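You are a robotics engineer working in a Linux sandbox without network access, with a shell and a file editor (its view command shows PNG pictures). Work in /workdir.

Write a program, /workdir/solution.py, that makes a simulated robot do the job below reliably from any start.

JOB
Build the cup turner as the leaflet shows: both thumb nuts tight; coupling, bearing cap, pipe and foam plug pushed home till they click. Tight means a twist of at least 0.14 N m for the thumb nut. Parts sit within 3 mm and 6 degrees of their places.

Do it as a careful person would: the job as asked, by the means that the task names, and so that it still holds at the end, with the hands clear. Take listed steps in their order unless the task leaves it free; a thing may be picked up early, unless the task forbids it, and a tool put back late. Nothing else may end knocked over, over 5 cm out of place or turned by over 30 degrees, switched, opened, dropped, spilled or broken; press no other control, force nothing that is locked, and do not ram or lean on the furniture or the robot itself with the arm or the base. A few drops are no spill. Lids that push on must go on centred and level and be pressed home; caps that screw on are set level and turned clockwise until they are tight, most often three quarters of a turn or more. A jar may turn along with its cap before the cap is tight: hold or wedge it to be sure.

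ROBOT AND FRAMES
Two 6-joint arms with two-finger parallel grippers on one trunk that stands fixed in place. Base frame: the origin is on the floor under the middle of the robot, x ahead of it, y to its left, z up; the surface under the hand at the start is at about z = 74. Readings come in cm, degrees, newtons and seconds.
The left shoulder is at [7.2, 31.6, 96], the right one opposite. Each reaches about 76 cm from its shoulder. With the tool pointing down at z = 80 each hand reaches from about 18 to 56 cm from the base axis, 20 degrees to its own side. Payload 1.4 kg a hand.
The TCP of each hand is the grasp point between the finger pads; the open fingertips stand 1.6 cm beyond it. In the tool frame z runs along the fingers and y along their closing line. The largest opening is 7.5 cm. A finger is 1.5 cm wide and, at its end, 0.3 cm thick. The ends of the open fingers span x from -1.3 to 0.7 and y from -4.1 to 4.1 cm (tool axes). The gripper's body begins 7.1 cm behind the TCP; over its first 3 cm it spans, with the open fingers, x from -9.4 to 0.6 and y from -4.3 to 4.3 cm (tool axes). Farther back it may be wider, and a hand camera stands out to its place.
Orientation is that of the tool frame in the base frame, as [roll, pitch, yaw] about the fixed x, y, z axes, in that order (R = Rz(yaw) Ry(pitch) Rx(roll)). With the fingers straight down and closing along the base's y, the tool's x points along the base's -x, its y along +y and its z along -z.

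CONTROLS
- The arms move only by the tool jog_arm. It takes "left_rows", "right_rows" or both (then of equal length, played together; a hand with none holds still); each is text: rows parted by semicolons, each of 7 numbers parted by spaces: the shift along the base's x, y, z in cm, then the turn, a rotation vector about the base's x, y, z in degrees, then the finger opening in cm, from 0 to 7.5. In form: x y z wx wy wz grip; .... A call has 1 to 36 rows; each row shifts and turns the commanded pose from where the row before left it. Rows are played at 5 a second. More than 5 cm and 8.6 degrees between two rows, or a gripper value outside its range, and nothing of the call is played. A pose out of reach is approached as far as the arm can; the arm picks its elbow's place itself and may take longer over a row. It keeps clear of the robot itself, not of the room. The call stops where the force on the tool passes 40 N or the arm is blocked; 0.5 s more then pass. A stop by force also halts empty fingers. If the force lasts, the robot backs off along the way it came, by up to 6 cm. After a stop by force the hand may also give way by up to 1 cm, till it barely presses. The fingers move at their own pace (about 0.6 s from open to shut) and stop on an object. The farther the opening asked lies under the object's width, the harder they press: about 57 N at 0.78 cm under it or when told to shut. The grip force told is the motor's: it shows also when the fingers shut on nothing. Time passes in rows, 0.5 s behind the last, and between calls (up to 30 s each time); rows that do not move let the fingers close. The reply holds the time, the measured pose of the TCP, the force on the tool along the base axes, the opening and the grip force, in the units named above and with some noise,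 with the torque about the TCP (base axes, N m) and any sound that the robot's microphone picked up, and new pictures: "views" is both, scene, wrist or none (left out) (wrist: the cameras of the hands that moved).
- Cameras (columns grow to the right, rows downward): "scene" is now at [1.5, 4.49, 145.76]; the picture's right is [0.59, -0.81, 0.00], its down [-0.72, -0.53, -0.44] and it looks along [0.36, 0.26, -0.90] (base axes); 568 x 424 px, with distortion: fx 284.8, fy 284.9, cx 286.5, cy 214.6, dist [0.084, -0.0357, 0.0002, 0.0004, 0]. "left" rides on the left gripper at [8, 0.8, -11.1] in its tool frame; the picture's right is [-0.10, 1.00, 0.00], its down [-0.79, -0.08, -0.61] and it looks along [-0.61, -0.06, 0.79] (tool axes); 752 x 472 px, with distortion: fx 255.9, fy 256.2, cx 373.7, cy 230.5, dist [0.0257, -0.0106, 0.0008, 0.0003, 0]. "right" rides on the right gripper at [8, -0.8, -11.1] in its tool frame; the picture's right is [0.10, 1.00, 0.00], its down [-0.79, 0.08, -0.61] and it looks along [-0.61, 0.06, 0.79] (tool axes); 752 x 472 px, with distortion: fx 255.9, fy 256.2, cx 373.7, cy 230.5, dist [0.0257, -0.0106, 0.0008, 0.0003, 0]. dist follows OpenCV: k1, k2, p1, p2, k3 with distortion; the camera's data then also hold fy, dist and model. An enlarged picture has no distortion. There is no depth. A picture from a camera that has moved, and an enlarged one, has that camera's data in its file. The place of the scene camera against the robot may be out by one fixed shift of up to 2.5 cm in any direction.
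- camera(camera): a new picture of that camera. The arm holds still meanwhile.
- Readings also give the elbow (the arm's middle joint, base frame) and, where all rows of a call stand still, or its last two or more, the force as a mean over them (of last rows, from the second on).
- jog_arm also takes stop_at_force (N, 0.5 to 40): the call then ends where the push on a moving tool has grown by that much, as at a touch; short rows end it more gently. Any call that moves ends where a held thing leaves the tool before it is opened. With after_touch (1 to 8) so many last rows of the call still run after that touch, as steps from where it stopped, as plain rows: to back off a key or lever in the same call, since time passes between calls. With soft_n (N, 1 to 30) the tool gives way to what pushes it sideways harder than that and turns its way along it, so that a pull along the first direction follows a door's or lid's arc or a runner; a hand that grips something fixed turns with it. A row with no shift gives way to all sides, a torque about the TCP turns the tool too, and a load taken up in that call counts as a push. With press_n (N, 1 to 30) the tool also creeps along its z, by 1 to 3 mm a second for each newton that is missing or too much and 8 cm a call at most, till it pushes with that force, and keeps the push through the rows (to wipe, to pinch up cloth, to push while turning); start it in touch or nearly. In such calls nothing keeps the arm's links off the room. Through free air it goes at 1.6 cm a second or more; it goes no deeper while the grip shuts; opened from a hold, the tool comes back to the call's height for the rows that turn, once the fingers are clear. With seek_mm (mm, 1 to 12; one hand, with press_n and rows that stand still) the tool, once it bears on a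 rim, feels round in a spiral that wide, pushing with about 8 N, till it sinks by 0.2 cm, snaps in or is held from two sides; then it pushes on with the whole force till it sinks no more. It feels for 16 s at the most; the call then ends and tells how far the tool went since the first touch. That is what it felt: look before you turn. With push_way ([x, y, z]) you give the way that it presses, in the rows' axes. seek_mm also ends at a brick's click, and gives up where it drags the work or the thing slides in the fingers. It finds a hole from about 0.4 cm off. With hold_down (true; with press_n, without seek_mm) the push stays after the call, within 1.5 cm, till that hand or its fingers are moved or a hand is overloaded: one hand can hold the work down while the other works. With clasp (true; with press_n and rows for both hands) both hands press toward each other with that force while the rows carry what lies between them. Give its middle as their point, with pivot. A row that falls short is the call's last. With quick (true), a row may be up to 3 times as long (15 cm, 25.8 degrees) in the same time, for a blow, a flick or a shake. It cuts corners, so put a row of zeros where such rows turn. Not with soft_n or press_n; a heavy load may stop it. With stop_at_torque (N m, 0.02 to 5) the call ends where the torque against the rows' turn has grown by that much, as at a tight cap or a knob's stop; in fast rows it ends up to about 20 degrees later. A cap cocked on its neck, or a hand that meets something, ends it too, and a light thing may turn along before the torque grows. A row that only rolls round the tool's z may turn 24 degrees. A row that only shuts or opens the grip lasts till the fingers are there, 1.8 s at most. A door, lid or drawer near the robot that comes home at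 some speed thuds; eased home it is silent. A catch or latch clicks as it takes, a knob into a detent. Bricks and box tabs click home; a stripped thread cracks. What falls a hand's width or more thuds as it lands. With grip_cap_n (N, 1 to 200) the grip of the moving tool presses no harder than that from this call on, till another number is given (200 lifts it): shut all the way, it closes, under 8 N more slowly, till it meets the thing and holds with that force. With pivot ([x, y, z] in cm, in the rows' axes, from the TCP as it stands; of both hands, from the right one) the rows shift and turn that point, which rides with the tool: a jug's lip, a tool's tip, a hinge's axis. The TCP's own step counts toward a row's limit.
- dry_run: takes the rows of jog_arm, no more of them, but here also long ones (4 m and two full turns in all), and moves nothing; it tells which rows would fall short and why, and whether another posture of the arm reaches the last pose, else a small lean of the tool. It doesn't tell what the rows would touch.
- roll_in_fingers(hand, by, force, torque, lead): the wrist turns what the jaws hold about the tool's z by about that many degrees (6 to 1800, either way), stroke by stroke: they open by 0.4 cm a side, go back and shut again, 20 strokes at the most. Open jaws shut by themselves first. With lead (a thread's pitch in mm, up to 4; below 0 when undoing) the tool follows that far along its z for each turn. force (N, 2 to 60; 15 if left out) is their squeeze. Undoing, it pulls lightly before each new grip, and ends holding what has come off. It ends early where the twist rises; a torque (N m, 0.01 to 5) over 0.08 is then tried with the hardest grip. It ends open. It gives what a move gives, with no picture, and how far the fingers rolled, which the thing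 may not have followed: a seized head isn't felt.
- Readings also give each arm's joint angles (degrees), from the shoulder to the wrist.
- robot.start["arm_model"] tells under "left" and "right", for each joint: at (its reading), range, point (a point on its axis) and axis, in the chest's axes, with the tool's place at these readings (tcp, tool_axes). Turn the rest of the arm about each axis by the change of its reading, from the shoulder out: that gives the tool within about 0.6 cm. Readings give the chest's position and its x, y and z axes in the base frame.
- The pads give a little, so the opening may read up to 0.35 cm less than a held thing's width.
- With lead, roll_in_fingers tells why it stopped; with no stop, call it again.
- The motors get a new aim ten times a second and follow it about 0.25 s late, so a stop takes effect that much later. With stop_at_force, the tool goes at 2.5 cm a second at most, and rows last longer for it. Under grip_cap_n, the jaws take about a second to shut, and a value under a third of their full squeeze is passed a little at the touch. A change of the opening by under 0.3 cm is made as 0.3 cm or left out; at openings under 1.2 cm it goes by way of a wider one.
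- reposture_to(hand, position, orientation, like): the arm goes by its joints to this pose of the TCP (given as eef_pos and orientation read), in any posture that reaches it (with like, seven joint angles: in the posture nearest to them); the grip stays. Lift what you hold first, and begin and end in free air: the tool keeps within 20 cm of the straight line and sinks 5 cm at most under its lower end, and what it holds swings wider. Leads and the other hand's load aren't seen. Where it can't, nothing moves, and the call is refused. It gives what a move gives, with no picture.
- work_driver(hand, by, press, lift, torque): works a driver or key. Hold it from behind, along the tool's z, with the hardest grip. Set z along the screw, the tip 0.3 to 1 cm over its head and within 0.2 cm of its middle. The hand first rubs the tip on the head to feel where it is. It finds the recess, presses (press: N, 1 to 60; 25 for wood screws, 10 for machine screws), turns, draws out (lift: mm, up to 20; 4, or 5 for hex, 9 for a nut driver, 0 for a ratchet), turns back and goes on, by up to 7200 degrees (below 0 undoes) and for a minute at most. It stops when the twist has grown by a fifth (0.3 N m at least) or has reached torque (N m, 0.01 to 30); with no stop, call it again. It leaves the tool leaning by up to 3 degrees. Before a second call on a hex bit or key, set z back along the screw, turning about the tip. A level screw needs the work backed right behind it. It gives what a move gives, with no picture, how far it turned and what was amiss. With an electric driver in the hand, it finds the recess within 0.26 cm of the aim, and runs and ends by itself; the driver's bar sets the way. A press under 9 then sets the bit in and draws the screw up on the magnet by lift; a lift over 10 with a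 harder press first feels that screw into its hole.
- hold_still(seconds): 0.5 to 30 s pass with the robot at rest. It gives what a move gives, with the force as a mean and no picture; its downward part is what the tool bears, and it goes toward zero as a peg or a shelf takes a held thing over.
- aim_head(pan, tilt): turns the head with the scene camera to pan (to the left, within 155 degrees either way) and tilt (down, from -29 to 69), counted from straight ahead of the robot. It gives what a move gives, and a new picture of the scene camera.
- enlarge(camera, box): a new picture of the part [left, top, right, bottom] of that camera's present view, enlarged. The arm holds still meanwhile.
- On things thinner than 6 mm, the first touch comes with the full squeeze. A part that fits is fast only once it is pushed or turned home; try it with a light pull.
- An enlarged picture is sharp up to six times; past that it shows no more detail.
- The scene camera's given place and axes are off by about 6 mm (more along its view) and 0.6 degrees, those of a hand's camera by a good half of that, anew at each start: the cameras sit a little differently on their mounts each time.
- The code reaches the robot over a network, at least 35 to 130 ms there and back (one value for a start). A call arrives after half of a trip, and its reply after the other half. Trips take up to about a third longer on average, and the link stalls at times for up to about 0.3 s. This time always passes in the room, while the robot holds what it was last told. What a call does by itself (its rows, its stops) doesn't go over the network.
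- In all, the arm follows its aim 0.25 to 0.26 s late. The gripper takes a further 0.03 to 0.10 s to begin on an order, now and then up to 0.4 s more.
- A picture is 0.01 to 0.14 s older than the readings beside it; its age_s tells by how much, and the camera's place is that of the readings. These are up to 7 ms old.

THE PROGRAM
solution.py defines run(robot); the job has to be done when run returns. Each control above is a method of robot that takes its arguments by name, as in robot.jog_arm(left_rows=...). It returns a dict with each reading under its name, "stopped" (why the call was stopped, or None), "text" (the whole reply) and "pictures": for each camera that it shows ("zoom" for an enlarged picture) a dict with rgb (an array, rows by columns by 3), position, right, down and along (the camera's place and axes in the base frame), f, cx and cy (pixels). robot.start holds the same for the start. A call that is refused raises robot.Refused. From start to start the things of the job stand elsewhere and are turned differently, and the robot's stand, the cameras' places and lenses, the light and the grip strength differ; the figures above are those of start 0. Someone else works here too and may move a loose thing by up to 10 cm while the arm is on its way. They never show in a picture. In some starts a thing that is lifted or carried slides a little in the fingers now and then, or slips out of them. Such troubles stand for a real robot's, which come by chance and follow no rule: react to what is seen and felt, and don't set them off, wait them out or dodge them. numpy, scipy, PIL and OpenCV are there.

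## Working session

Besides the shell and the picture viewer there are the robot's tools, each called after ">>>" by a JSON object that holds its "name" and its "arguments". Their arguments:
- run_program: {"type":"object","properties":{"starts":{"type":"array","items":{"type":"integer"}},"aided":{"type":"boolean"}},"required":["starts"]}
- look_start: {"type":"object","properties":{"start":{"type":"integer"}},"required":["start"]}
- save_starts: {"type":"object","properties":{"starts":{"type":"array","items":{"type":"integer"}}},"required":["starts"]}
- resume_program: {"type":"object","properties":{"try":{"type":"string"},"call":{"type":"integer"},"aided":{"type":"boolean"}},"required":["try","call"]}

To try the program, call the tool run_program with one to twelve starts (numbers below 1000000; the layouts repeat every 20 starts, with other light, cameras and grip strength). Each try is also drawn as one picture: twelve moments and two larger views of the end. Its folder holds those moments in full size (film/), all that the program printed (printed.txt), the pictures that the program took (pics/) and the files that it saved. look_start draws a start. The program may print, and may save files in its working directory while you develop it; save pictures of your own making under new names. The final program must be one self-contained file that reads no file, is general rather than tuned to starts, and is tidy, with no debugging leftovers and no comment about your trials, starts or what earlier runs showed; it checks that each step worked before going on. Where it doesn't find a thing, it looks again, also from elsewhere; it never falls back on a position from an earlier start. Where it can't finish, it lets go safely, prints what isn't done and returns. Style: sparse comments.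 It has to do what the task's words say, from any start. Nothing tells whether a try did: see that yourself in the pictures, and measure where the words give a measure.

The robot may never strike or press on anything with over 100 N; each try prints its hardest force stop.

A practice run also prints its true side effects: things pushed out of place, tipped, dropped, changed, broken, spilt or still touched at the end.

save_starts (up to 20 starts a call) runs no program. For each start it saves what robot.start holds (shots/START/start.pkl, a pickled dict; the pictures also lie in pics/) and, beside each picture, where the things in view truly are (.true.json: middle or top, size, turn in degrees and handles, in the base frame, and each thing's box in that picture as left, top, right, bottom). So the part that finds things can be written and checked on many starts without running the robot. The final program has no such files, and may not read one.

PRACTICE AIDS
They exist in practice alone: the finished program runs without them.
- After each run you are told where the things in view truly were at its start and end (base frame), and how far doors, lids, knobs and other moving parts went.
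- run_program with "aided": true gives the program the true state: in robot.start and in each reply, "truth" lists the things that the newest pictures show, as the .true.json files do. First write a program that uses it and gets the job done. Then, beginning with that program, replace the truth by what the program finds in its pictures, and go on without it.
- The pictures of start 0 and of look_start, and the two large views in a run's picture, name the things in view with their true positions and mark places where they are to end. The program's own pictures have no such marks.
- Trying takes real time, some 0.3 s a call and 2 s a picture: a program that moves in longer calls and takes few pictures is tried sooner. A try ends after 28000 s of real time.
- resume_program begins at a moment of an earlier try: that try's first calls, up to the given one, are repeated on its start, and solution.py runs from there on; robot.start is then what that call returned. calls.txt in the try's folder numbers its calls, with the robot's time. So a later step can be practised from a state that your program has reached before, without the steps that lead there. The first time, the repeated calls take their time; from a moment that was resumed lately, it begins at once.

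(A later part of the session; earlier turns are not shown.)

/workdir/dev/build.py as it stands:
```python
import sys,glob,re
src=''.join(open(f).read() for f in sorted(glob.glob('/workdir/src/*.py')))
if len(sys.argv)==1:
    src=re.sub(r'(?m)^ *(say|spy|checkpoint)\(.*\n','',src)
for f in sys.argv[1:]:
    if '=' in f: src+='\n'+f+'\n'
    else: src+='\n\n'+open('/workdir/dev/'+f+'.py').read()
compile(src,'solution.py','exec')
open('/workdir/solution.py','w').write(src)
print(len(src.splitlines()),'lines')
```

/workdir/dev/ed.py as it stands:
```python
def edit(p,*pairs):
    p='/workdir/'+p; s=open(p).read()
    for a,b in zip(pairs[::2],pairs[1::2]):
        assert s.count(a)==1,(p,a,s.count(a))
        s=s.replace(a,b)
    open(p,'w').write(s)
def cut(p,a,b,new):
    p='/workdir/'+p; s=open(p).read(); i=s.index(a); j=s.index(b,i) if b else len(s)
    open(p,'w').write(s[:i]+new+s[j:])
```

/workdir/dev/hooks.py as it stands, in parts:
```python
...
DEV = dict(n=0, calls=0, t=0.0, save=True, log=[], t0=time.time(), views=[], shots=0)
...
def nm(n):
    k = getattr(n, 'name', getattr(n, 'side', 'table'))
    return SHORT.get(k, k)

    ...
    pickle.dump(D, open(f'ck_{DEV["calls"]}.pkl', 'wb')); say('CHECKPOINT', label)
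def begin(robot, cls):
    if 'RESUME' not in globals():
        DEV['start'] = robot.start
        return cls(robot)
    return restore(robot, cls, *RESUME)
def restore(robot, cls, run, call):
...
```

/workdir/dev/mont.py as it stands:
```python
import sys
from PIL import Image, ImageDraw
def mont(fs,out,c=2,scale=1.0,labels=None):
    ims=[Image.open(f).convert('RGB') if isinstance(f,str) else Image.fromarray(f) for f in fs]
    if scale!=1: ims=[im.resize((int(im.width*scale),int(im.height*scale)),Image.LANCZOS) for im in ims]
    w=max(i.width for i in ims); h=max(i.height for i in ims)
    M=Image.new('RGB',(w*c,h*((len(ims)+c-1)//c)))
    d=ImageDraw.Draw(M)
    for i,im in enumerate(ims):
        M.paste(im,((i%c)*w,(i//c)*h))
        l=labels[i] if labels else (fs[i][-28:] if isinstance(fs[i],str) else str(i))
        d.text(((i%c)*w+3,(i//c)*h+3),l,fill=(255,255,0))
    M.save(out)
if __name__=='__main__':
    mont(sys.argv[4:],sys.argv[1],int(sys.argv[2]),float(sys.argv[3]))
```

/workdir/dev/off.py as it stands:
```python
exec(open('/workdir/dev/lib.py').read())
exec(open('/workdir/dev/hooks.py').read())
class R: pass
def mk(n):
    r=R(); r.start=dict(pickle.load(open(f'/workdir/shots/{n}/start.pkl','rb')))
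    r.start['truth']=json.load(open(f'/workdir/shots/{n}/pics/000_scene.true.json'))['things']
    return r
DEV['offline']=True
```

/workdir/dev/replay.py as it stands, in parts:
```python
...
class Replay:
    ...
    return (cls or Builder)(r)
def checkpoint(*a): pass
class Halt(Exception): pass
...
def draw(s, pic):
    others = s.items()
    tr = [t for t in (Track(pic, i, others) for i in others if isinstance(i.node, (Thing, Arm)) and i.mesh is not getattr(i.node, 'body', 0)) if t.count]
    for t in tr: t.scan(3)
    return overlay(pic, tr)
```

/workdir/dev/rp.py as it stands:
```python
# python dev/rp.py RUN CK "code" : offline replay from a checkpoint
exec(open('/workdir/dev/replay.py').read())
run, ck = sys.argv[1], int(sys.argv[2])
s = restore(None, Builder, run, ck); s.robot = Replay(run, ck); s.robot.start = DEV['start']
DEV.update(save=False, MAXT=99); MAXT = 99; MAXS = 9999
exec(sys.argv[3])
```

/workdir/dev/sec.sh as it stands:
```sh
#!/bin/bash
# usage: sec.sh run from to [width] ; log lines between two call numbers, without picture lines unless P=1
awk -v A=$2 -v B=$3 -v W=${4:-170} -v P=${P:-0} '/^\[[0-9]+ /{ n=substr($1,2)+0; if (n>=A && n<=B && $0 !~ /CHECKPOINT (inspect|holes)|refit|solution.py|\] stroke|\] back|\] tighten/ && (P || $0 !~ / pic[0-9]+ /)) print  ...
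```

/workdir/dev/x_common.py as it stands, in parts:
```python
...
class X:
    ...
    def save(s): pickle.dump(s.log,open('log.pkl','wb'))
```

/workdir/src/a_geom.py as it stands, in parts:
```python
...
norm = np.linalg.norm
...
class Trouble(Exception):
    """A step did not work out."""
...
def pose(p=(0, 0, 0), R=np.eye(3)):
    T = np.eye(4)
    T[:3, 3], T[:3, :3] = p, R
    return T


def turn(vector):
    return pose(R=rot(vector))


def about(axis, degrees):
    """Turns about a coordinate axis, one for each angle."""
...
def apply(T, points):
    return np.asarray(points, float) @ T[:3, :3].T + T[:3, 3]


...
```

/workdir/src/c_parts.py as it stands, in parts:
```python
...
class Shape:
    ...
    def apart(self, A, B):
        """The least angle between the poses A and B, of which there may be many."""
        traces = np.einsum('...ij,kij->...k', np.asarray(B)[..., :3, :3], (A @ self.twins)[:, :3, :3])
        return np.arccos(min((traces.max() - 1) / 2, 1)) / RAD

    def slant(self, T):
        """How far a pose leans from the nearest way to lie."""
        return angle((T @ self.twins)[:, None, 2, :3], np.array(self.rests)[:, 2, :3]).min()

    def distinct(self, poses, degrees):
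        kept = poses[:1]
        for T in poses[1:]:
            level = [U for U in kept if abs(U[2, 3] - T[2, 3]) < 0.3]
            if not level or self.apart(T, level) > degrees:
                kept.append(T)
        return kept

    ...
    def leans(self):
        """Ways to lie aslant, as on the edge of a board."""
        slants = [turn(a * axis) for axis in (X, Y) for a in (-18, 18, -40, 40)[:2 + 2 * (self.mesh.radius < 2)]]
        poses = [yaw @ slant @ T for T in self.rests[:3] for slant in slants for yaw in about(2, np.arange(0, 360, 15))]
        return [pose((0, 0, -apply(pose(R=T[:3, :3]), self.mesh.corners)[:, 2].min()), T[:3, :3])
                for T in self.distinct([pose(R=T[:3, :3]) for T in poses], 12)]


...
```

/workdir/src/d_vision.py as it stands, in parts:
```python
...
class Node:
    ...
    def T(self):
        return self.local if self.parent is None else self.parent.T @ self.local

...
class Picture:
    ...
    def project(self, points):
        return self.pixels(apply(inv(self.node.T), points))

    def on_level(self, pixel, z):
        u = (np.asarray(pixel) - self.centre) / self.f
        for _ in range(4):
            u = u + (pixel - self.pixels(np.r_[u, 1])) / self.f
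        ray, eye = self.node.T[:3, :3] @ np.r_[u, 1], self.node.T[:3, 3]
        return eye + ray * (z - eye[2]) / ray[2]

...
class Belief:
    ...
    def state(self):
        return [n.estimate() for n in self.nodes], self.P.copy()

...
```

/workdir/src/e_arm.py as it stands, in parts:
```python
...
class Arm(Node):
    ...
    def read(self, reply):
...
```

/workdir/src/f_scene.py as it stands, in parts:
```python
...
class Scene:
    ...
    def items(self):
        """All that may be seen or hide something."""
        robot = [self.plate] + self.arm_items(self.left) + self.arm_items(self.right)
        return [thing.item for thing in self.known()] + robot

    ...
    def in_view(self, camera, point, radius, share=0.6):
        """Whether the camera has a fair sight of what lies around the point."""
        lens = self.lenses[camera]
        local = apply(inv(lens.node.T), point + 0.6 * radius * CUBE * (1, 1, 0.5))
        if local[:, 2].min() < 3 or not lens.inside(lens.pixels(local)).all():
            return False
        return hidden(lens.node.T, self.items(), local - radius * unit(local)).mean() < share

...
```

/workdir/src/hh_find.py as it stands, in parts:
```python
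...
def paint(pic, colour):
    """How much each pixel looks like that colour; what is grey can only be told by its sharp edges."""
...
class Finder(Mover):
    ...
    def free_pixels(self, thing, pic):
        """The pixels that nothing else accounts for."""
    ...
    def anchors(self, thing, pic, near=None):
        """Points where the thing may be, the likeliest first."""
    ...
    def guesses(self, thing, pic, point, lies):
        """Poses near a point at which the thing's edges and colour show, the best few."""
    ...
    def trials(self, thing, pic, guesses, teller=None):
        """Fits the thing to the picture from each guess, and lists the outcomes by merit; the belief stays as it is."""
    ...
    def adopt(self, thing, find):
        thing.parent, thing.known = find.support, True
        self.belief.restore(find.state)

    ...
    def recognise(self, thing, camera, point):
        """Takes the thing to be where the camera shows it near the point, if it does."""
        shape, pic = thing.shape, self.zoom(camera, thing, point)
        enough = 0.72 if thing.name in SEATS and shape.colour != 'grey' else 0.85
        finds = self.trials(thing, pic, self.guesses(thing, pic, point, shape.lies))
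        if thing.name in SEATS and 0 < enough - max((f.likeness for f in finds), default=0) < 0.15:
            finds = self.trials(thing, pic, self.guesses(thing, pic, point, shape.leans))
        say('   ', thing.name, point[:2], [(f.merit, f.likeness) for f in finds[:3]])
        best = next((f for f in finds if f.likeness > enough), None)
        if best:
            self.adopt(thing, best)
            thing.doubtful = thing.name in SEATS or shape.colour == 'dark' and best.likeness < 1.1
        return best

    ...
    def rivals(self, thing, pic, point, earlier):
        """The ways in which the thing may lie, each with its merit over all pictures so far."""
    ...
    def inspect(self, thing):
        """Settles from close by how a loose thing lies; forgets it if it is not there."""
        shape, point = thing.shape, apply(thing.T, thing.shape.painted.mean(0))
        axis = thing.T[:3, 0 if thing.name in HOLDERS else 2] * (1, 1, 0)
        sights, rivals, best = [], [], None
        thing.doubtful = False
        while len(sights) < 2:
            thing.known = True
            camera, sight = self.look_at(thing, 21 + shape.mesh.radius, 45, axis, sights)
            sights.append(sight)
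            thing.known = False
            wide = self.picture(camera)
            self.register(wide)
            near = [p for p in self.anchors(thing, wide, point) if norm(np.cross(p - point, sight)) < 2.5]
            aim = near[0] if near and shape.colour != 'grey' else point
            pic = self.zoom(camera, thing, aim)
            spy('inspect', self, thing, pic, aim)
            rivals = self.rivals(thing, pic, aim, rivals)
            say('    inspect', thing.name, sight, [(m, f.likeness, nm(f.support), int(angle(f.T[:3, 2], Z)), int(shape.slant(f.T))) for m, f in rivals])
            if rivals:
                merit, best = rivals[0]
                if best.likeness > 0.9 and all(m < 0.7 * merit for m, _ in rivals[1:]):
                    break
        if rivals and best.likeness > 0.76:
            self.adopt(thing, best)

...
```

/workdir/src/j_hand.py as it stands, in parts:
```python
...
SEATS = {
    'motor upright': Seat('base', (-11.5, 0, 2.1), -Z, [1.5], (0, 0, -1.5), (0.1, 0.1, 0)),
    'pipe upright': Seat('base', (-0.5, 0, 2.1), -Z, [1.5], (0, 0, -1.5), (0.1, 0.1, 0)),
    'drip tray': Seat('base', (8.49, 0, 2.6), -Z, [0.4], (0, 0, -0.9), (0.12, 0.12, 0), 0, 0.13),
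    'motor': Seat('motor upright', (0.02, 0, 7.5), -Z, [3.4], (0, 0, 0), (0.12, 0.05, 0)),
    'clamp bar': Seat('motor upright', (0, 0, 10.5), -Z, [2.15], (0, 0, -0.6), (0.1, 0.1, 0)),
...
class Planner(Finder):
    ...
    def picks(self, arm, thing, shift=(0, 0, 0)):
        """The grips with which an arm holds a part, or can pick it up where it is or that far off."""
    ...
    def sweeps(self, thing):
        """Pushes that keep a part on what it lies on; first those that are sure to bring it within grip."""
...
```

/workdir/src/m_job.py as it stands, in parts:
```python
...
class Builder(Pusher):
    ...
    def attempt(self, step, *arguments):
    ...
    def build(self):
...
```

```bash
cd /workdir; export OMP_NUM_THREADS=1 OPENBLAS_NUM_THREADS=1; mkdir -p runs/tmp151; cat > /tmp/t1.py <<'E'
import os
src = open('/workdir/dev/hooks.py').read()
exec(src[src.index('def checkpoint'):src.index('def begin')].replace('def checkpoint', 'def realck'))
os.chdir('/workdir/runs/tmp151')
states = []
old = Finder.anchors
def hook(self, thing, pic, near=None):
    r = old(self, thing, pic, near)
    realck(self, 'x')
    states.append(dict(ck=DEV['calls'], cam=[k for k, v in self.cameras.items() if v is pic.node][0], rgb=pic.rgb, f=pic.f, centre=pic.centre, dist=pic.dist, near=near))
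    if len(states) >= 17: raise Halt()
    return r
Finder.anchors = hook
try:
    s.attempt(s.fit, s.things['motor'])
except (Halt, SystemExit) as e: print(e)
pickle.dump(states, open('/tmp/states151.pkl','wb'))
print(len(states))
E
time python dev/rp.py 071_start151 175 "exec(open('/tmp/t1.py').read())" 2>&1 | tail -2 | cut -c1-300
cat > /tmp/t2.py <<'E'
exec(open('/workdir/dev/replay.py').read())
DEV.update(save=False)
states = pickle.load(open('/tmp/states151.pkl','rb'))
def load(st):
    s = restore(None, Builder, 'tmp151', st['ck'])
    pic = Picture(dict(rgb=st['rgb'], f=st['f'][0], fy=st['f'][1], cx=st['centre'][0]+0.5, cy=st['centre'][1]+0.5, dist=st['dist']), s.cameras[st['cam']])
    return s, pic
E
cat > /tmp/t3.py <<'E'
exec(open('/tmp/t2.py').read())
tiles=[]
for st in states:
    s, pic = load(st); m = s.things['motor']; m.known=False
    true = s.things['base'].T @ np.array([-16.9, -0.3, 0, 1]); true[2] = 76.6
    if not s.in_view(st['cam'], true[:3], 2.5, 0.8): print(st['ck'], 'not in view'); continue
    lev = s.table.T[2,3] + m.shape.level
    want = pic.on_level(pic.project(true[:3]), lev)
    A = s.anchors(m, pic, st['near'])
    print(st['ck'], st['cam'], np.round(want[:2],1), st['near'] is not None and np.round(st['near'],1), [round(norm((a-want)[:2]),1) for a in A])
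    x, y = pic.project(true[:3]).astype(int); 
    c = paint(pic, 'grey')*s.free_pixels(m, pic)
    im = np.hstack([cv2.getRectSubPix(pic.rgb, (130,130), (int(x),int(y))), cv2.cvtColor((cv2.getRectSubPix(c.astype(np.float32), (130,130), (int(x),int(y)))*255).astype(np.uint8), cv2.COLOR_GRAY2RGB)])
    tiles.append(im)
while len(tiles)%3: tiles.append(0*tiles[0])
Image.fromarray(cv2.resize(np.vstack([np.hstack(tiles[i:i+3]) for i in range(0,len(tiles),3)]), None, fx=1.6, fy=1.6)).save('/tmp/m1.jpg')
print(m.shape.level, m.shape.blob)
E
python /tmp/t3.py
```

```text
diverged at 223: camera vs jog_arm
4
193 left [38.4 31.6] [36.5 37.1 85.7] [np.float64(2.1), np.float64(23.7), np.float64(12.5), np.float64(18.8)]
202 scene [37.6 29.7] [36.5 37.1 85.7] [np.float64(1.2), np.float64(12.4), np.float64(18.5), np.float64(26.1)]
209 left [37.3 31.2] [36.5 37.1 85.7] [np.float64(10.4), np.float64(3.1), np.float64(24.6), np.float64(18.2)]
216 not in view
4.7 2.980370782302095
real	0m20.752s
user	0m20.522s
sys	0m0.194s
```

View /tmp/m1.jpg

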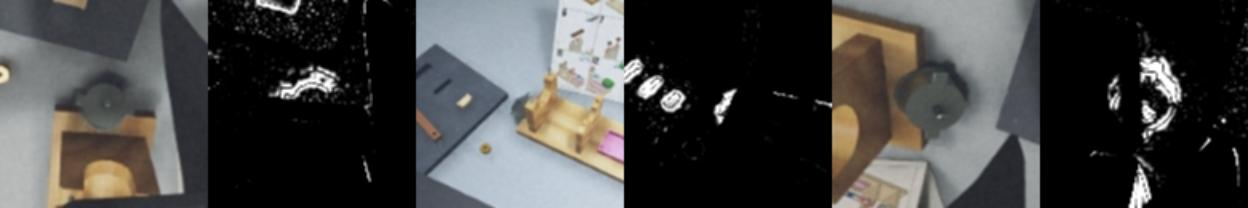

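```bash
cd /workdir; export OMP_NUM_THREADS=1 OPENBLAS_NUM_THREADS=1; cat > /tmp/t4.py <<'E'
exec(open('/tmp/t2.py').read())
import time
R = Replay('071_start151', 175)
def zoompic(s, cam, call):
    fn = R.files[call]; d = json.load(open(fn)); d['rgb'] = np.array(Image.open(fn[:-5] + '.png').convert('RGB'))
    return Picture(d, s.cameras[cam])
def leans(self, angles):
    slants = [turn(a * axis) for axis in (X, Y) for a in angles]
    poses = [yaw @ slant @ T for T in self.rests[:3] for slant in slants for yaw in about(2, np.arange(0, 360, 15))]
    return [pose((0, 0, -apply(pose(R=T[:3, :3]), self.mesh.corners)[:, 2].min()), T[:3, :3]) for T in self.distinct([pose(R=T[:3, :3]) for T in poses], 12)]
tiles=[]
for st, call in zip(states, (193, 202, 210)):
    s, pic = load(st); m = s.things['motor']; m.known=False
    true = s.things['base'].T @ np.array([-16.9, -0.3, 0, 1]); true[2] = 76.6
    z = zoompic(s, st['cam'], call)
    want = pic.on_level(pic.project(true[:3]), s.table.T[2,3] + m.shape.level)
    A = min(s.anchors(m, pic, st['near']), key=lambda a: norm(a-want))
    for name, aim in (('anchor', A), ('true', want)):
      for angles in ((-18, 18), (-18, 18, -36, 36)):
        t=time.time(); L = leans(m.shape, angles); t1=time.time()
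        finds = s.trials(m, z, s.guesses(m, z, aim, L))
        print(st['ck'], name, angles, len(L), round(t1-t,1), round(time.time()-t1,1), [(round(f.merit), round(f.likeness,2), nm(f.support), int(m.shape.slant(f.T)), np.round(apply(f.T, m.shape.mesh.middle),1).tolist()) for f in finds[:2]])
    b=s.belief.state(); s.adopt(m, finds[0]); tiles.append(cv2.resize(draw(s, z), (600, 400)))
Image.fromarray(np.hstack(tiles)).save('/tmp/m1.jpg')
E
python /tmp/t4.py
```

```text
193 anchor (-18, 18) 144 0.0 1.0 [(29, np.float64(0.72), 'table', 32, [38.6, 30.4, 76.6]), (3, np.float64(0.61), 'table', 33, [38.6, 30.5, 76.6])]
193 anchor (-18, 18, -36, 36) 288 0.1 1.2 [(70, np.float64(0.85), 'table', 37, [38.5, 30.6, 76.9]), (11, np.float64(0.64), 'table', 33, [38.5, 30.5, 76.7])]
193 true (-18, 18) 144 0.0 1.2 [(-3, np.float64(0.59), 'table', 32, [38.5, 30.4, 76.6]), (-46, np.float64(0.44), 'table', 23, [38.2, 29.8, 76.4])]
193 true (-18, 18, -36, 36) 288 0.1 1.6 [(26, np.float64(0.71), 'table', 33, [38.5, 30.5, 76.7]), (6, np.float64(0.62), 'table', 33, [38.5, 30.5, 76.7])]
202 anchor (-18, 18) 144 0.0 0.7 [(11, np.float64(0.75), 'table', 13, [38.6, 30.6, 76.6]), (-4, np.float64(0.56), 'table', 19, [38.7, 29.4, 76.2])]
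202 anchor (-18, 18, -36, 36) 288 0.1 0.8 [(30, np.float64(0.92), 'table', 37, [38.5, 30.5, 77.0]), (19, np.float64(0.84), 'table', 37, [38.5, 30.5, 77.0])]
202 true (-18, 18) 144 0.0 0.9 [(12, np.float64(0.76), 'table', 13, [38.6, 30.6, 76.7]), (8, np.float64(0.71), 'base', 12, [37.7, 29.8, 78.6])]
202 true (-18, 18, -36, 36) 288 0.1 1.1 [(31, np.float64(0.92), 'table', 37, [38.5, 30.5, 77.0]), (19, np.float64(0.81), 'base', 38, [37.5, 29.6, 79.0])]
209 anchor (-18, 18) 144 0.0 1.2 [(-12, np.float64(0.56), 'table', 33, [38.3, 30.4, 76.8]), (-32, np.float64(0.47), 'table', 28, [38.0, 30.1, 76.8])]
209 anchor (-18, 18, -36, 36) 288 0.1 1.5 [(66, np.float64(0.82), 'table', 37, [38.4, 30.5, 76.9]), (42, np.float64(0.75), 'table', 37, [38.4, 30.5, 76.9])]
209 true (-18, 18) 144 0.0 1.2 [(-36, np.float64(0.46), 'table', 30, [37.9, 30.2, 76.9]), (-42, np.float64(0.45), 'table', 14, [38.5, 29.5, 76.7])]
209 true (-18, 18, -36, 36) 288 0.1 1.5 [(66, np.float64(0.82), 'table', 37, [38.4, 30.5, 76.9]), (43, np.float64(0.75), 'table', 37, [38.4, 30.5, 76.9])]
```

View /tmp/m1.jpg

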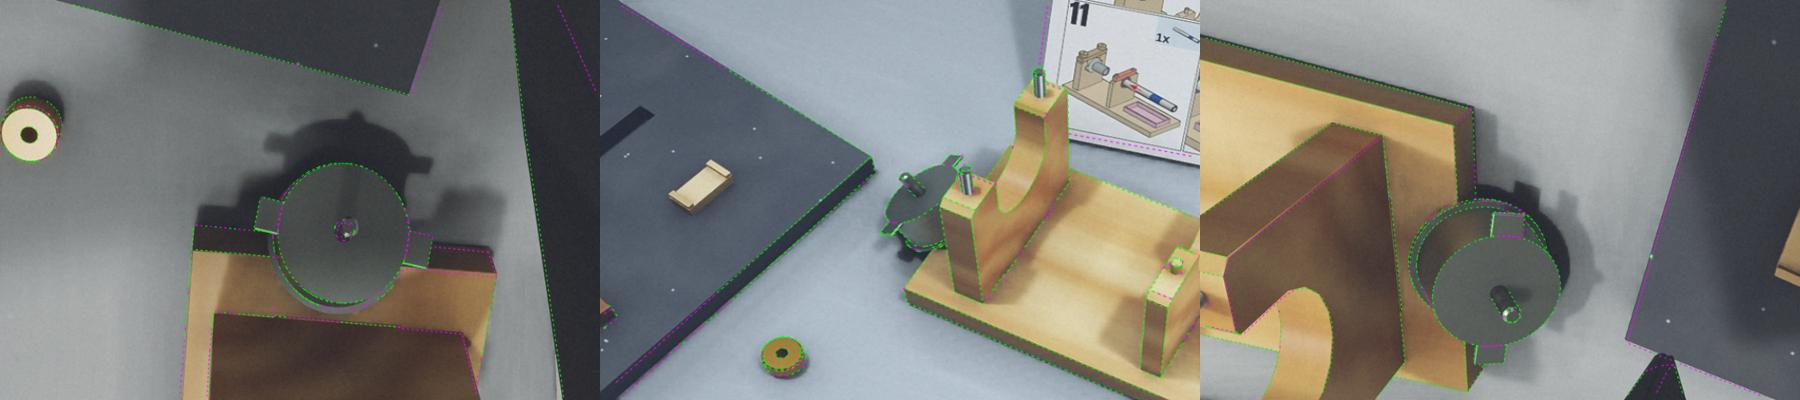

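```bash
cd /workdir; export OMP_NUM_THREADS=1 OPENBLAS_NUM_THREADS=1; cat > /tmp/e2.py <<'E'
exec(open('/workdir/dev/ed.py').read())
edit('src/c_parts.py',
'''        """Ways to lie aslant, as on the edge of a board."""
        slants = [turn(a * axis) for axis in (X, Y) for a in (-18, 18, -40, 40)[:2 + 2 * (self.mesh.radius < 2)]]''',
'''        """Ways to lie aslant, as on the edge of a board or of the base."""
        slants = [turn(a * axis) for axis in (X, Y) for a in (-18, 18, -38, 38)[:2 + 2 * (self.mesh.radius < 6)]]''')
edit('src/hh_find.py',
'''        enough = 0.72 if thing.name in SEATS and shape.colour != 'grey' else 0.85
        finds = self.trials(thing, pic, self.guesses(thing, pic, point, shape.lies))
        if thing.name in SEATS and 0 < enough - max((f.likeness for f in finds), default=0) < 0.15:
''',
'''        enough = 0.85 if thing.name not in SEATS else 0.83 - 0.015 * self.whim if shape.colour == 'grey' else 0.72
        finds = self.trials(thing, pic, self.guesses(thing, pic, point, shape.lies))
        lack, lost = enough - max((f.likeness for f in finds), default=0), thing.parent is not None
        if thing.name in SEATS and 0 < lack < 0.15 + lost:
''')
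E
python /tmp/e2.py; python dev/build.py hooks t8 MAXT=9 MAXS=4200 >/dev/null; cat dev/mock2.py; cat > /tmp/t5.py <<'E'
exec(open('/tmp/t4.py').read().split('tiles=[]')[0])
st=states[1]; s, pic = load(st); m = s.things['motor']; m.known=False
print({k: round(t.shape.mesh.radius,1) for k,t in s.things.items()})
z = zoompic(s, 'scene', 202)
A = s.anchors(m, pic, st['near'])[0]
finds = s.trials(m, z, s.guesses(m, z, A, m.shape.leans)); s.adopt(m, finds[0]); print(finds[0].likeness)
for arm in s.arms: print(arm.side, [(round(g.cost,1), g.width) for g in s.picks(arm, m)])
t=time.time(); print(next(s.sweeps(m), None), time.time()-t)
import os
src = open('/workdir/dev/hooks.py').read()
exec(src[src.index('def checkpoint'):src.index('def begin')].replace('def checkpoint', 'def realck'))
os.chdir('/workdir/runs/tmp151'); DEV['calls']=999; realck(s,'x')
E
python /tmp/t5.py
```

```text
# the mock from a checkpoint: python dev/mock2.py RUN CK
src = open('/workdir/dev/mock.py').read().split("n, first = ")[0].replace("float(sys.argv[3]) if len(sys.argv) > 3 else 0.6", "0.6")
exec(src)
s = restore(None, Builder, sys.argv[1], int(sys.argv[2]))
for a in s.arms: a.aim = a.q
if len(sys.argv) > 3: exec(sys.argv[3])
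s.build(); s.retire()
{'base': np.float64(16.2), 'leaflet': np.float64(25.7), 'first board': np.float64(18.5), 'second board': np.float64(18.5), 'pipe upright': np.float64(6.7), 'motor upright': np.float64(7.8), 'motor': np.float64(3.4), 'pipe': np.float64(10.0), 'foam plug': np.float64(3.9), 'coupling': np.float64(2.3), 'bush': np.float64(2.0), 'drip tray': np.float64(6.2), 'bearing cap': np.float64(4.1), 'clamp bar': np.float64(5.1), 'first nut': np.float64(1.3), 'second nut': np.float64(1.3)}
0.9259293699699205
left []
right []
(<__main__.Arm object at 0x7f1ad7212a50>, array([[-0.98,  0.18,  0.07, 43.38],
       [ 0.07,  0.68, -0.73, 30.23],
       [-0.18, -0.71, -0.68, 76.39],
       [ 0.  ,  0.  ,  0.  ,  1.  ]]), np.float64(2.770701344547426), array([-6.76,  1.81,  0.  ])) 2.5803298950195312
[999 0s] CHECKPOINT x
```

```bash
cd /workdir; cat dev/t8.py; sed -n '229,233p' runs/071_start151/calls.txt; python dev/build.py hooks t8 MAXT=9 MAXS=1300 "RESUME=('071_start151',231)"
```

```text
def judge(s):
    if 'truth' not in s.robot.start: return
    s.aim_head(s.base.T[:3, 3]); tr = s.call('hold_still', seconds=0.5)['truth']
    b = [t for t in tr if t['name'] == 'turner base'][0]; B = pose((*b['centre'][:2], 74), rot(b['yaw'] * Z)); W = {'base': SAME}; out = []
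    for name, seat in SEATS.items():
        W[name] = W[seat.host] @ pose(seat.at); th = s.things[name]; want = apply(W[name], th.shape.mesh.middle)
        ts = [t for t in tr if t['name'].endswith(TN.get(name, name))]
        if not ts: out.append(nm(th) + ':unseen'); continue
        d = min((apply(inv(B), t['centre']) - want for t in ts), key=norm)
        if norm(d) > 0.2: out.append(f'{nm(th)}{d.round(2)}')
    print('JUDGE', ' '.join(out) or 'all within 0.2'); say('JUDGE', out)

def main(robot):
    s = begin(robot, Builder)
    try:
        if not s.done and 'RESUME' not in globals(): s.prepare()
        elif not s.done and globals().get('PREP'):
            s.survey = lambda: None; s.prepare()
        s.build()
    except Trouble as t:
        say('GAVE UP', t); print('GAVE UP', t)
    finally:
        print(f"t={DEV['t']:.0f}", 'done:', len(s.done), 'troubles:', DEV.get('troubles'))
    s.retire()
    if len(s.done) == 12: judge(s)
229 508.2 s jog_arm
230 508.3 s camera
231 508.9 s enlarge
232 513.5 s jog_arm
233 513.6 s camera
3120 lines
```

>>> {"name": "resume_program", "arguments": {"try": "071_start151", "call": 231}}

```text
start 151: the program ran to its end; ended at 1312 s after 275 calls; force stops 0; side effects: none; picture: runs/072_start151/film.png
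truly, at the start (base frame, cm): turner base middle [29.3, 9.8, 75.0], turned -11.0 degrees; motor upright middle [40.0, 55.4, 81.0], turned -103.0 degrees; pipe upright middle [38.4, 48.6, 80.0], turned -103.0 degrees; drip tray middle [24.5, -14.7, 76.7], turned 58.0 degrees; geared motor middle [36.6, 40.7, 79.0], turned 82.0 degrees; clamp bar middle [28.0, 46.0, 76.4], turned -20.0 degrees; bearing bush middle [35.0, -24.6, 77.6], turned -159.0 degrees; thumb nut middle [31.3, 58.1, 76.4], turned 86.0 degrees; thumb nut middle [29.0, 31.8, 74.6], turned 121.0 degrees; shaft coupling middle [35.3, -17.5, 77.1], turned 88.0 degrees; bearing cap middle [22.4, 53.1, 76.4], turned 58.0 degrees; banded pipe middle [43.3, -16.4, 76.8], turned -159.0 degrees; green foam plug middle [35.6, -9.4, 78.6], turned -92.0 degrees; pipe parts board middle [33.8, -16.0, 75.0], turned -92.0 degrees; motor parts board middle [32.3, 49.0, 75.4], turned -103.0 degrees; purple t-shirt middle [35.1, -54.0, 76.8], its own corners (two of the hem, then the upper outer ends) [[33.3, -60.3, 74.2], [42.0, -57.4, 74.2], [44.7, -54.4, 74.1], [26.9, -58.4, 74.1]], the middle of its top edge [37.2, -44.0, 74.2], 20% lying open
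truly, at the end (base frame, cm): turner base middle [40.8, 12.5, 75.0], turned -92.0 degrees; motor upright middle [41.3, 24.0, 81.3], turned -92.0 degrees; pipe upright middle [40.8, 13.0, 80.3], turned -92.0 degrees; drip tray middle [40.4, 4.1, 76.6], turned 88.0 degrees; geared motor middle [41.0, 29.4, 77.2], turned -103.0 degrees; clamp bar middle [28.0, 46.0, 76.4], turned -20.0 degrees; bearing bush middle [35.0, -24.6, 77.6], turned 178.0 degrees; thumb nut middle [31.3, 58.1, 76.4], turned 86.0 degrees; thumb nut middle [29.0, 31.8, 74.6], turned 121.0 degrees; shaft coupling middle [35.3, -17.5, 77.1], turned 88.0 degrees; bearing cap middle [22.4, 53.1, 76.4], turned 72.0 degrees; banded pipe middle [43.3, -16.4, 76.8], turned 178.0 degrees; green foam plug middle [35.6, -9.4, 78.6], turned -93.0 degrees; motor parts board middle [32.3, 49.0, 75.4], turned -103.0 degrees; cup turner leaflet middle [63.0, 7.9, 87.3], turned -80.0 degrees; purple t-shirt middle [35.1, -54.0, 76.8], its own corners (two of the hem, then the upper outer ends) [[33.3, -60.3, 74.2], [42.0, -57.4, 74.2], [44.7, -54.4, 74.1], [26.9, -58.4, 74.1]], the middle of its top edge [37.2, -44.0, 74.2], 20% lying open
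t=1312 done: 3 troubles: ['354:the motor is not found', '478:the motor is not found']
ll
    if len(DEV.get('troubles', [])) > globals().get('MAXT', 3) or DEV['t'] > globals().get('MAXS', 2500): raise RuntimeError('dev stop')
                                                                                                          ^^^^^^^^^^^^^^^^^^^^^^^^^^^^^^
RuntimeError: dev stop

done 1177s real, cpu 364
```

```bash
cd /workdir; dev/sec.sh 072_start151 231 360 200 | grep -v route | grep -E "outlook|inspect|TROUBLE|motor \[(3[4-9]|4[0-2])[.0-9]* +(2[7-9]|3[0-3])" | head -60
```

```text
[232 514s] outlook 0 left (motor)
[239 531s] outlook 1 scene (motor)
[242 531s] motor [36.75 31. ] ((25.12 0.88) (19.47 0.84) (-0.43 0.59))
[245 541s] inspect motor [ 0.12 -0.67 -0.73] ((62.27 0.80 table 127 37) (20.71 0.66 table 90 37))
[248 552s] inspect motor [ 0.12 0.67 -0.73] ((38.84 0.45 table 124 34) (5.35 0.48 table 75 42))
[249 561s] outlook 2 left (motor)
[256 572s] inspect motor [ 0.37 -0.64 -0.67] ()
[259 578s] inspect motor [ 0.74 0. -0.67] ((15.26 0.65 table 11 5) (11.76 0.67 table 45 1))
[261 594s] outlook 3 right (motor)
[268 620s] outlook 4 left (motor)
[273 627s] inspect motor [ 0.37 -0.64 -0.67] ()
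[276 633s] inspect motor [ 0.7 -0.25 -0.67] ()
[277 642s] outlook 5 left (motor)
[285 663s] outlook 6 right (motor)
[292 688s] outlook 7 left (motor)
[300 700s] inspect motor [ 0.37 -0.64 -0.67] ()
[303 707s] inspect motor [ 0.74 0. -0.67] ((25.14 0.70 table 12 6) (13.89 0.65 table 46 6))
[304 712s] outlook 8 left (motor)
[310 728s] outlook 9 scene (motor)
[316 738s] outlook 10 left (motor)
[323 757s] outlook 11 left (motor)
[332 790s] outlook 12 right (motor)
[341 813s] outlook 13 left (motor)
[349 836s] outlook 14 right (motor)
[354 836s] TROUBLE the motor is not found
[358 863s] outlook 0 left (motor)
```

```bash
cd /workdir; ls runs/072_start151/pics | grep png | sort -n | head -24 | tr '\n' ' '; P=1 dev/sec.sh 072_start151 242 249 260
```

```text
271_zoom.png 273_left.png 274_zoom.png 276_zoom.png 277_zoom.png 278_zoom.png 280_scene.png 281_scene.png 282_zoom.png 283_zoom.png 285_left.png 286_zoom.png 288_left.png 289_zoom.png 292_left.png 293_zoom.png 294_zoom.png 297_left.png 298_zoom.png 300_left.png 301_zoom.png 305_right.png 306_zoom.png 307_zoom.png [242 531s] motor [36.75 31. ] ((25.12 0.88) (19.47 0.84) (-0.43 0.59))
[242 531s] route left 2.60 17 (2.06 3.00)
[244 541s] pic47 left x1.0 1.4s base:0.26/50(0.12) leaflet:0.83/129(0.15) B1:0.65/187(0.04) MU:0.55/22(0.10) bar:0.78/77(0.04) n1:0.57/35(0.07) L:0.52/154
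[245 541s] inspect motor [ 0.12 -0.67 -0.73] ((62.27 0.80 table 127 37) (20.71 0.66 table 90 37))
[245 541s] route left 2.60 26 (3.00 2.46)
[247 552s] pic48 left x1.0 0.3s base:0.62/152(0.42) leaflet:0.72/81(0.39) B1:0.57/61(0.36) PU:0.48/140(0.39) MU:0.55/128(0.32) tray:0.61/110(0.46) cap:0.36/18(0.43) n1:0.42/23(0.38) L:0.59/154
[248 552s] inspect motor [ 0.12 0.67 -0.73] ((38.84 0.45 table 124 34) (5.35 0.48 table 75 42))
[248 552s] route left 2.60 0 (-1.97 3.00)
[249 561s] outlook 2 left (motor)
```

```bash
cd /workdir; python dev/mont.py /tmp/m1.jpg 2 0.8 runs/072_start151/pics/285_left.png runs/072_start151/pics/286_zoom.png runs/072_start151/pics/288_left.png runs/072_start151/pics/289_zoom.png
```

```text
(no output)
```

View /tmp/m1.jpg

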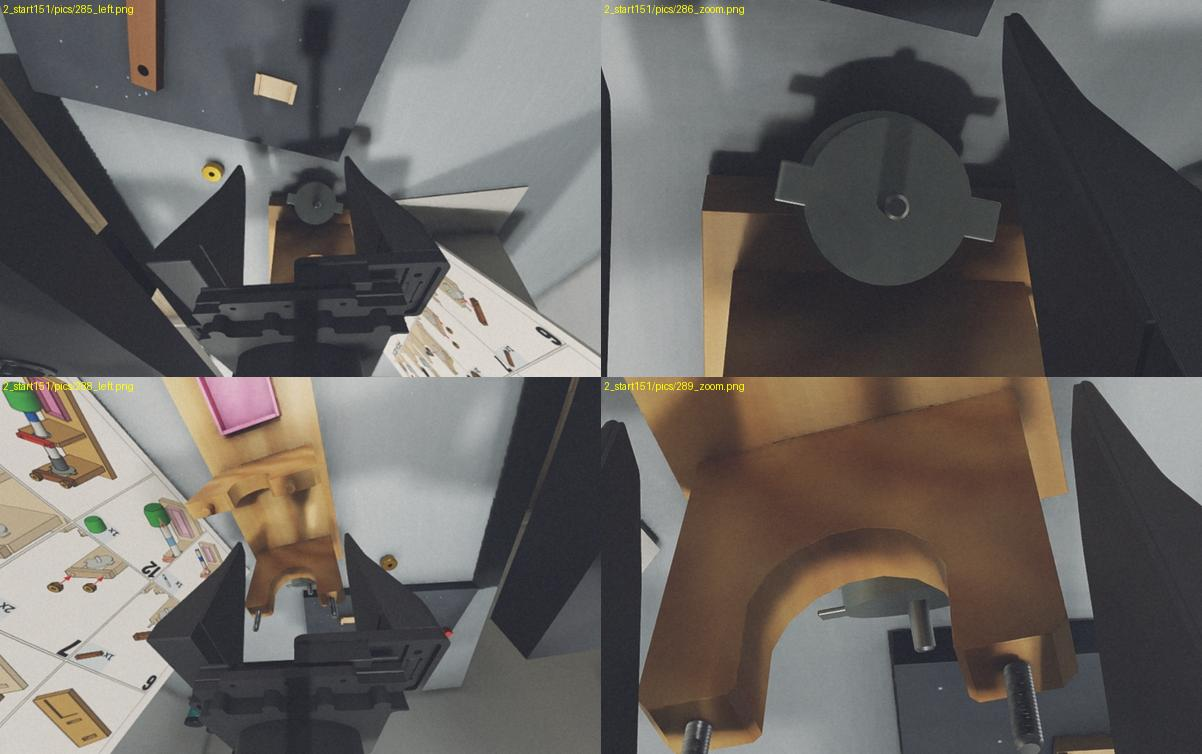

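```bash
cd /workdir; export OMP_NUM_THREADS=1 OPENBLAS_NUM_THREADS=1; cat > /tmp/e3.py <<'E'
exec(open('/workdir/dev/ed.py').read())
edit('src/hh_find.py',
'''        sights, rivals, best = [], [], None
''',
'''        sights, rivals, best, told = [], [], None, thing.T
''',
'''                if best.likeness > 0.9 and all(m < 0.7 * merit for m, _ in rivals[1:]):
''',
'''                borne_out = self.whim and shape.apart(told, best.T) < 15 and norm((told - best.T)[:3, 3]) < 1.5
                if best.likeness > (0.76 if borne_out else 0.9) and all(m < 0.7 * merit for m, _ in rivals[1:]):
''')
edit('dev/t8.py', '''        s.build()
''', '''        if globals().get('KICK'):
            fit, first = s.fit, [1]
            def once(thing):
                if first: first.pop(); raise Trouble('kick')
                return fit(thing)
            s.fit = once
        s.build()
''')
E
python /tmp/e3.py; python dev/build.py hooks t8 MAXT=4 MAXS=830 KICK=1 "RESUME=('071_start151',231)"
```

```text
3129 lines
```

>>> {"name": "resume_program", "arguments": {"try": "071_start151", "call": 231}}

```text
start 151: the program ran to its end; ended at 831 s after 101 calls; force stops 0; side effects: none; picture: runs/073_start151/film.png
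truly, at the start (base frame, cm): turner base middle [29.3, 9.8, 75.0], turned -11.0 degrees; motor upright middle [40.0, 55.4, 81.0], turned -103.0 degrees; pipe upright middle [38.4, 48.6, 80.0], turned -103.0 degrees; drip tray middle [24.5, -14.7, 76.7], turned 58.0 degrees; geared motor middle [36.6, 40.7, 79.0], turned 82.0 degrees; clamp bar middle [28.0, 46.0, 76.4], turned -20.0 degrees; bearing bush middle [35.0, -24.6, 77.6], turned -159.0 degrees; thumb nut middle [31.3, 58.1, 76.4], turned 86.0 degrees; thumb nut middle [29.0, 31.8, 74.6], turned 121.0 degrees; shaft coupling middle [35.3, -17.5, 77.1], turned 88.0 degrees; bearing cap middle [22.4, 53.1, 76.4], turned 58.0 degrees; banded pipe middle [43.3, -16.4, 76.8], turned -159.0 degrees; green foam plug middle [35.6, -9.4, 78.6], turned -92.0 degrees; pipe parts board middle [33.8, -16.0, 75.0], turned -92.0 degrees; motor parts board middle [32.3, 49.0, 75.4], turned -103.0 degrees; purple t-shirt middle [35.1, -54.0, 76.8], its own corners (two of the hem, then the upper outer ends) [[33.3, -60.3, 74.2], [42.0, -57.4, 74.2], [44.7, -54.4, 74.1], [26.9, -58.4, 74.1]], the middle of its top edge [37.2, -44.0, 74.2], 20% lying open
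truly, at the end (base frame, cm): turner base middle [40.8, 12.5, 75.0], turned -92.0 degrees; motor upright middle [41.3, 24.0, 81.3], turned -92.0 degrees; pipe upright middle [40.8, 13.0, 80.3], turned -92.0 degrees; drip tray middle [40.4, 4.0, 76.6], turned 88.0 degrees; geared motor middle [35.5, 31.4, 76.0], turned -114.0 degrees; clamp bar middle [28.0, 46.0, 76.4], turned -20.0 degrees; bearing bush middle [35.0, -24.6, 77.6], turned 178.0 degrees; thumb nut middle [31.3, 58.1, 76.4], turned 86.0 degrees; thumb nut middle [29.0, 31.8, 74.6], turned 121.0 degrees; shaft coupling middle [35.3, -17.5, 77.1], turned 88.0 degrees; banded pipe middle [43.3, -16.4, 76.8], turned 178.0 degrees; green foam plug middle [35.6, -9.4, 78.6], turned -93.0 degrees; motor parts board middle [32.3, 49.0, 75.4], turned -103.0 degrees; cup turner leaflet middle [63.0, 7.9, 87.3], turned -80.0 degrees; purple t-shirt middle [35.1, -54.0, 76.8], its own corners (two of the hem, then the upper outer ends) [[33.3, -60.3, 74.2], [42.0, -57.4, 74.2], [44.7, -54.4, 74.1], [26.9, -58.4, 74.1]], the middle of its top edge [37.2, -44.0, 74.2], 20% lying open
t=832 done: 3 troubles: ['231:kick']
ll
    if len(DEV.get('troubles', [])) > globals().get('MAXT', 3) or DEV['t'] > globals().get('MAXS', 2500): raise RuntimeError('dev stop')
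                                                                                                          ^^^^^^^^^^^^^^^^^^^^^^^^^^^^^^
RuntimeError: dev stop

done 311s real, cpu 151
```

```bash
cd /workdir; dev/sec.sh 073_start151 231 360 200 | grep -v route | grep -E "outlook|inspect|TROUBLE|nudge|ways|gripped|motor \[(3[0-9]|4[0-2])[.0-9]* +(2[7-9]|3[0-5])" | head -60
```

```text
[231 0s] TROUBLE kick
[234 516s] outlook 0 left (motor)
[241 534s] outlook 1 scene (motor)
[244 534s] motor [37. 31.] ((29.30 0.91) (19.20 0.85) (0.76 0.61))
[247 545s] inspect motor [ 0.12 -0.67 -0.73] ((67.11 0.81 table 127 37) (34.05 0.71 table 125 37))
[247 545s] ways motor target (0 0) ()
[247 545s] nudge motor left [-7. 0. 0.] [ 0.26 -0.2 -0.94] 2.76
[257 582s] inspect motor [ 0.12 -0.67 -0.73] ((51.91 0.76 table 115 26) (21.89 0.66 table 94 26))
[260 591s] inspect motor [ 0.57 0.48 -0.67] ((100.75 0.79 table 115 26) (52.98 0.72 table 93 26) (46.05 0.73 table 116 26) (41.25 0.72 table 73 26))
[260 591s] ways motor target (0 0) ()
[260 591s] nudge motor left [-2.9 0.78 0. ] [-0.18 -0.68 -0.71] 2.84
[273 653s] inspect motor [ 0.12 -0.67 -0.73] ((83.90 0.84 table 89 0) (61.62 0.77 table 89 0) (59.78 0.77 table 90 0) (59.53 0.76 table 89 0))
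[276 662s] inspect motor [ 0.57 0.48 -0.67] ((134.69 0.77 table 89 0) (90.80 0.70 table 89 0) (89.60 0.70 table 89 0) (86.95 0.69 table 89 0))
[276 662s] ways motor target (0 0) ()
[276 662s] nudge motor left [2.6 1.5 0. ] [ 0. 0. -1.] 2.83
[286 698s] inspect motor [ 0.74 0. -0.67] ((96.58 0.85 table 89 0) (83.06 0.81 table 89 0) (82.28 0.82 table 90 0) (77.77 0.80 table 90 0))
[289 706s] inspect motor [ 0.12 -0.67 -0.73] ((178.48 0.83 table 89 0) (141.72 0.76 table 90 0) (139.09 0.75 table 89 0) (128.99 0.74 table 89 0))
[289 706s] ways motor target (0 0) ()
[289 706s] nudge motor left [-2.6 1.5 0. ] [-0.35 -0.61 -0.71] 2.70
[299 734s] inspect motor [ 0.34 -0.59 -0.73] ((71.76 0.83 table 89 0) (58.19 0.78 table 89 0) (54.35 0.77 table 89 0) (53.13 0.77 table 90 0))
[302 742s] inspect motor [ 0.57 0.48 -0.67] ((129.47 0.79 table 89 0) (102.30 0.75 table 89 0) (89.78 0.72 table 90 0) (89.29 0.72 table 89 0))
[302 742s] ways motor target (0 0) ()
[302 742s] nudge motor left [ 3. -0. 0.] [-0.26 -0.45 -0.85] 2.70
[312 767s] inspect motor [ 0.52 -0.44 -0.73] ((63.58 0.79 table 89 0) (53.99 0.77 table 89 0) (53.06 0.76 table 90 0) (49.02 0.76 table 89 0))
[315 777s] inspect motor [ 0.1 0.59 -0.8 ] ((149.38 0.86 table 89 0) (120.90 0.80 table 89 0) (111.04 0.79 table 89 0) (107.75 0.77 table 90 0))
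[315 777s] ways motor target (0 0) ()
[315 777s] nudge motor left [ 2.9 -0.78 0. ] [-0.12 -0.45 -0.88] 2.70
[325 806s] inspect motor [ 0.52 -0.44 -0.73] ((65.12 0.81 table 89 0) (48.44 0.75 table 89 0) (45.69 0.75 table 90 0) (43.03 0.74 table 90 0))
[328 814s] inspect motor [ 0.34 0.59 -0.73] ((154.01 0.89 table 89 0) (122.32 0.85 table 89 0) (121.24 0.84 table 90 0) (117.33 0.84 table 90 0))
[328 814s] ways motor target (0 0) ()
[328 814s] nudge motor left [2.9 0.78 0. ] [ 0. 0. -1.] 0
```

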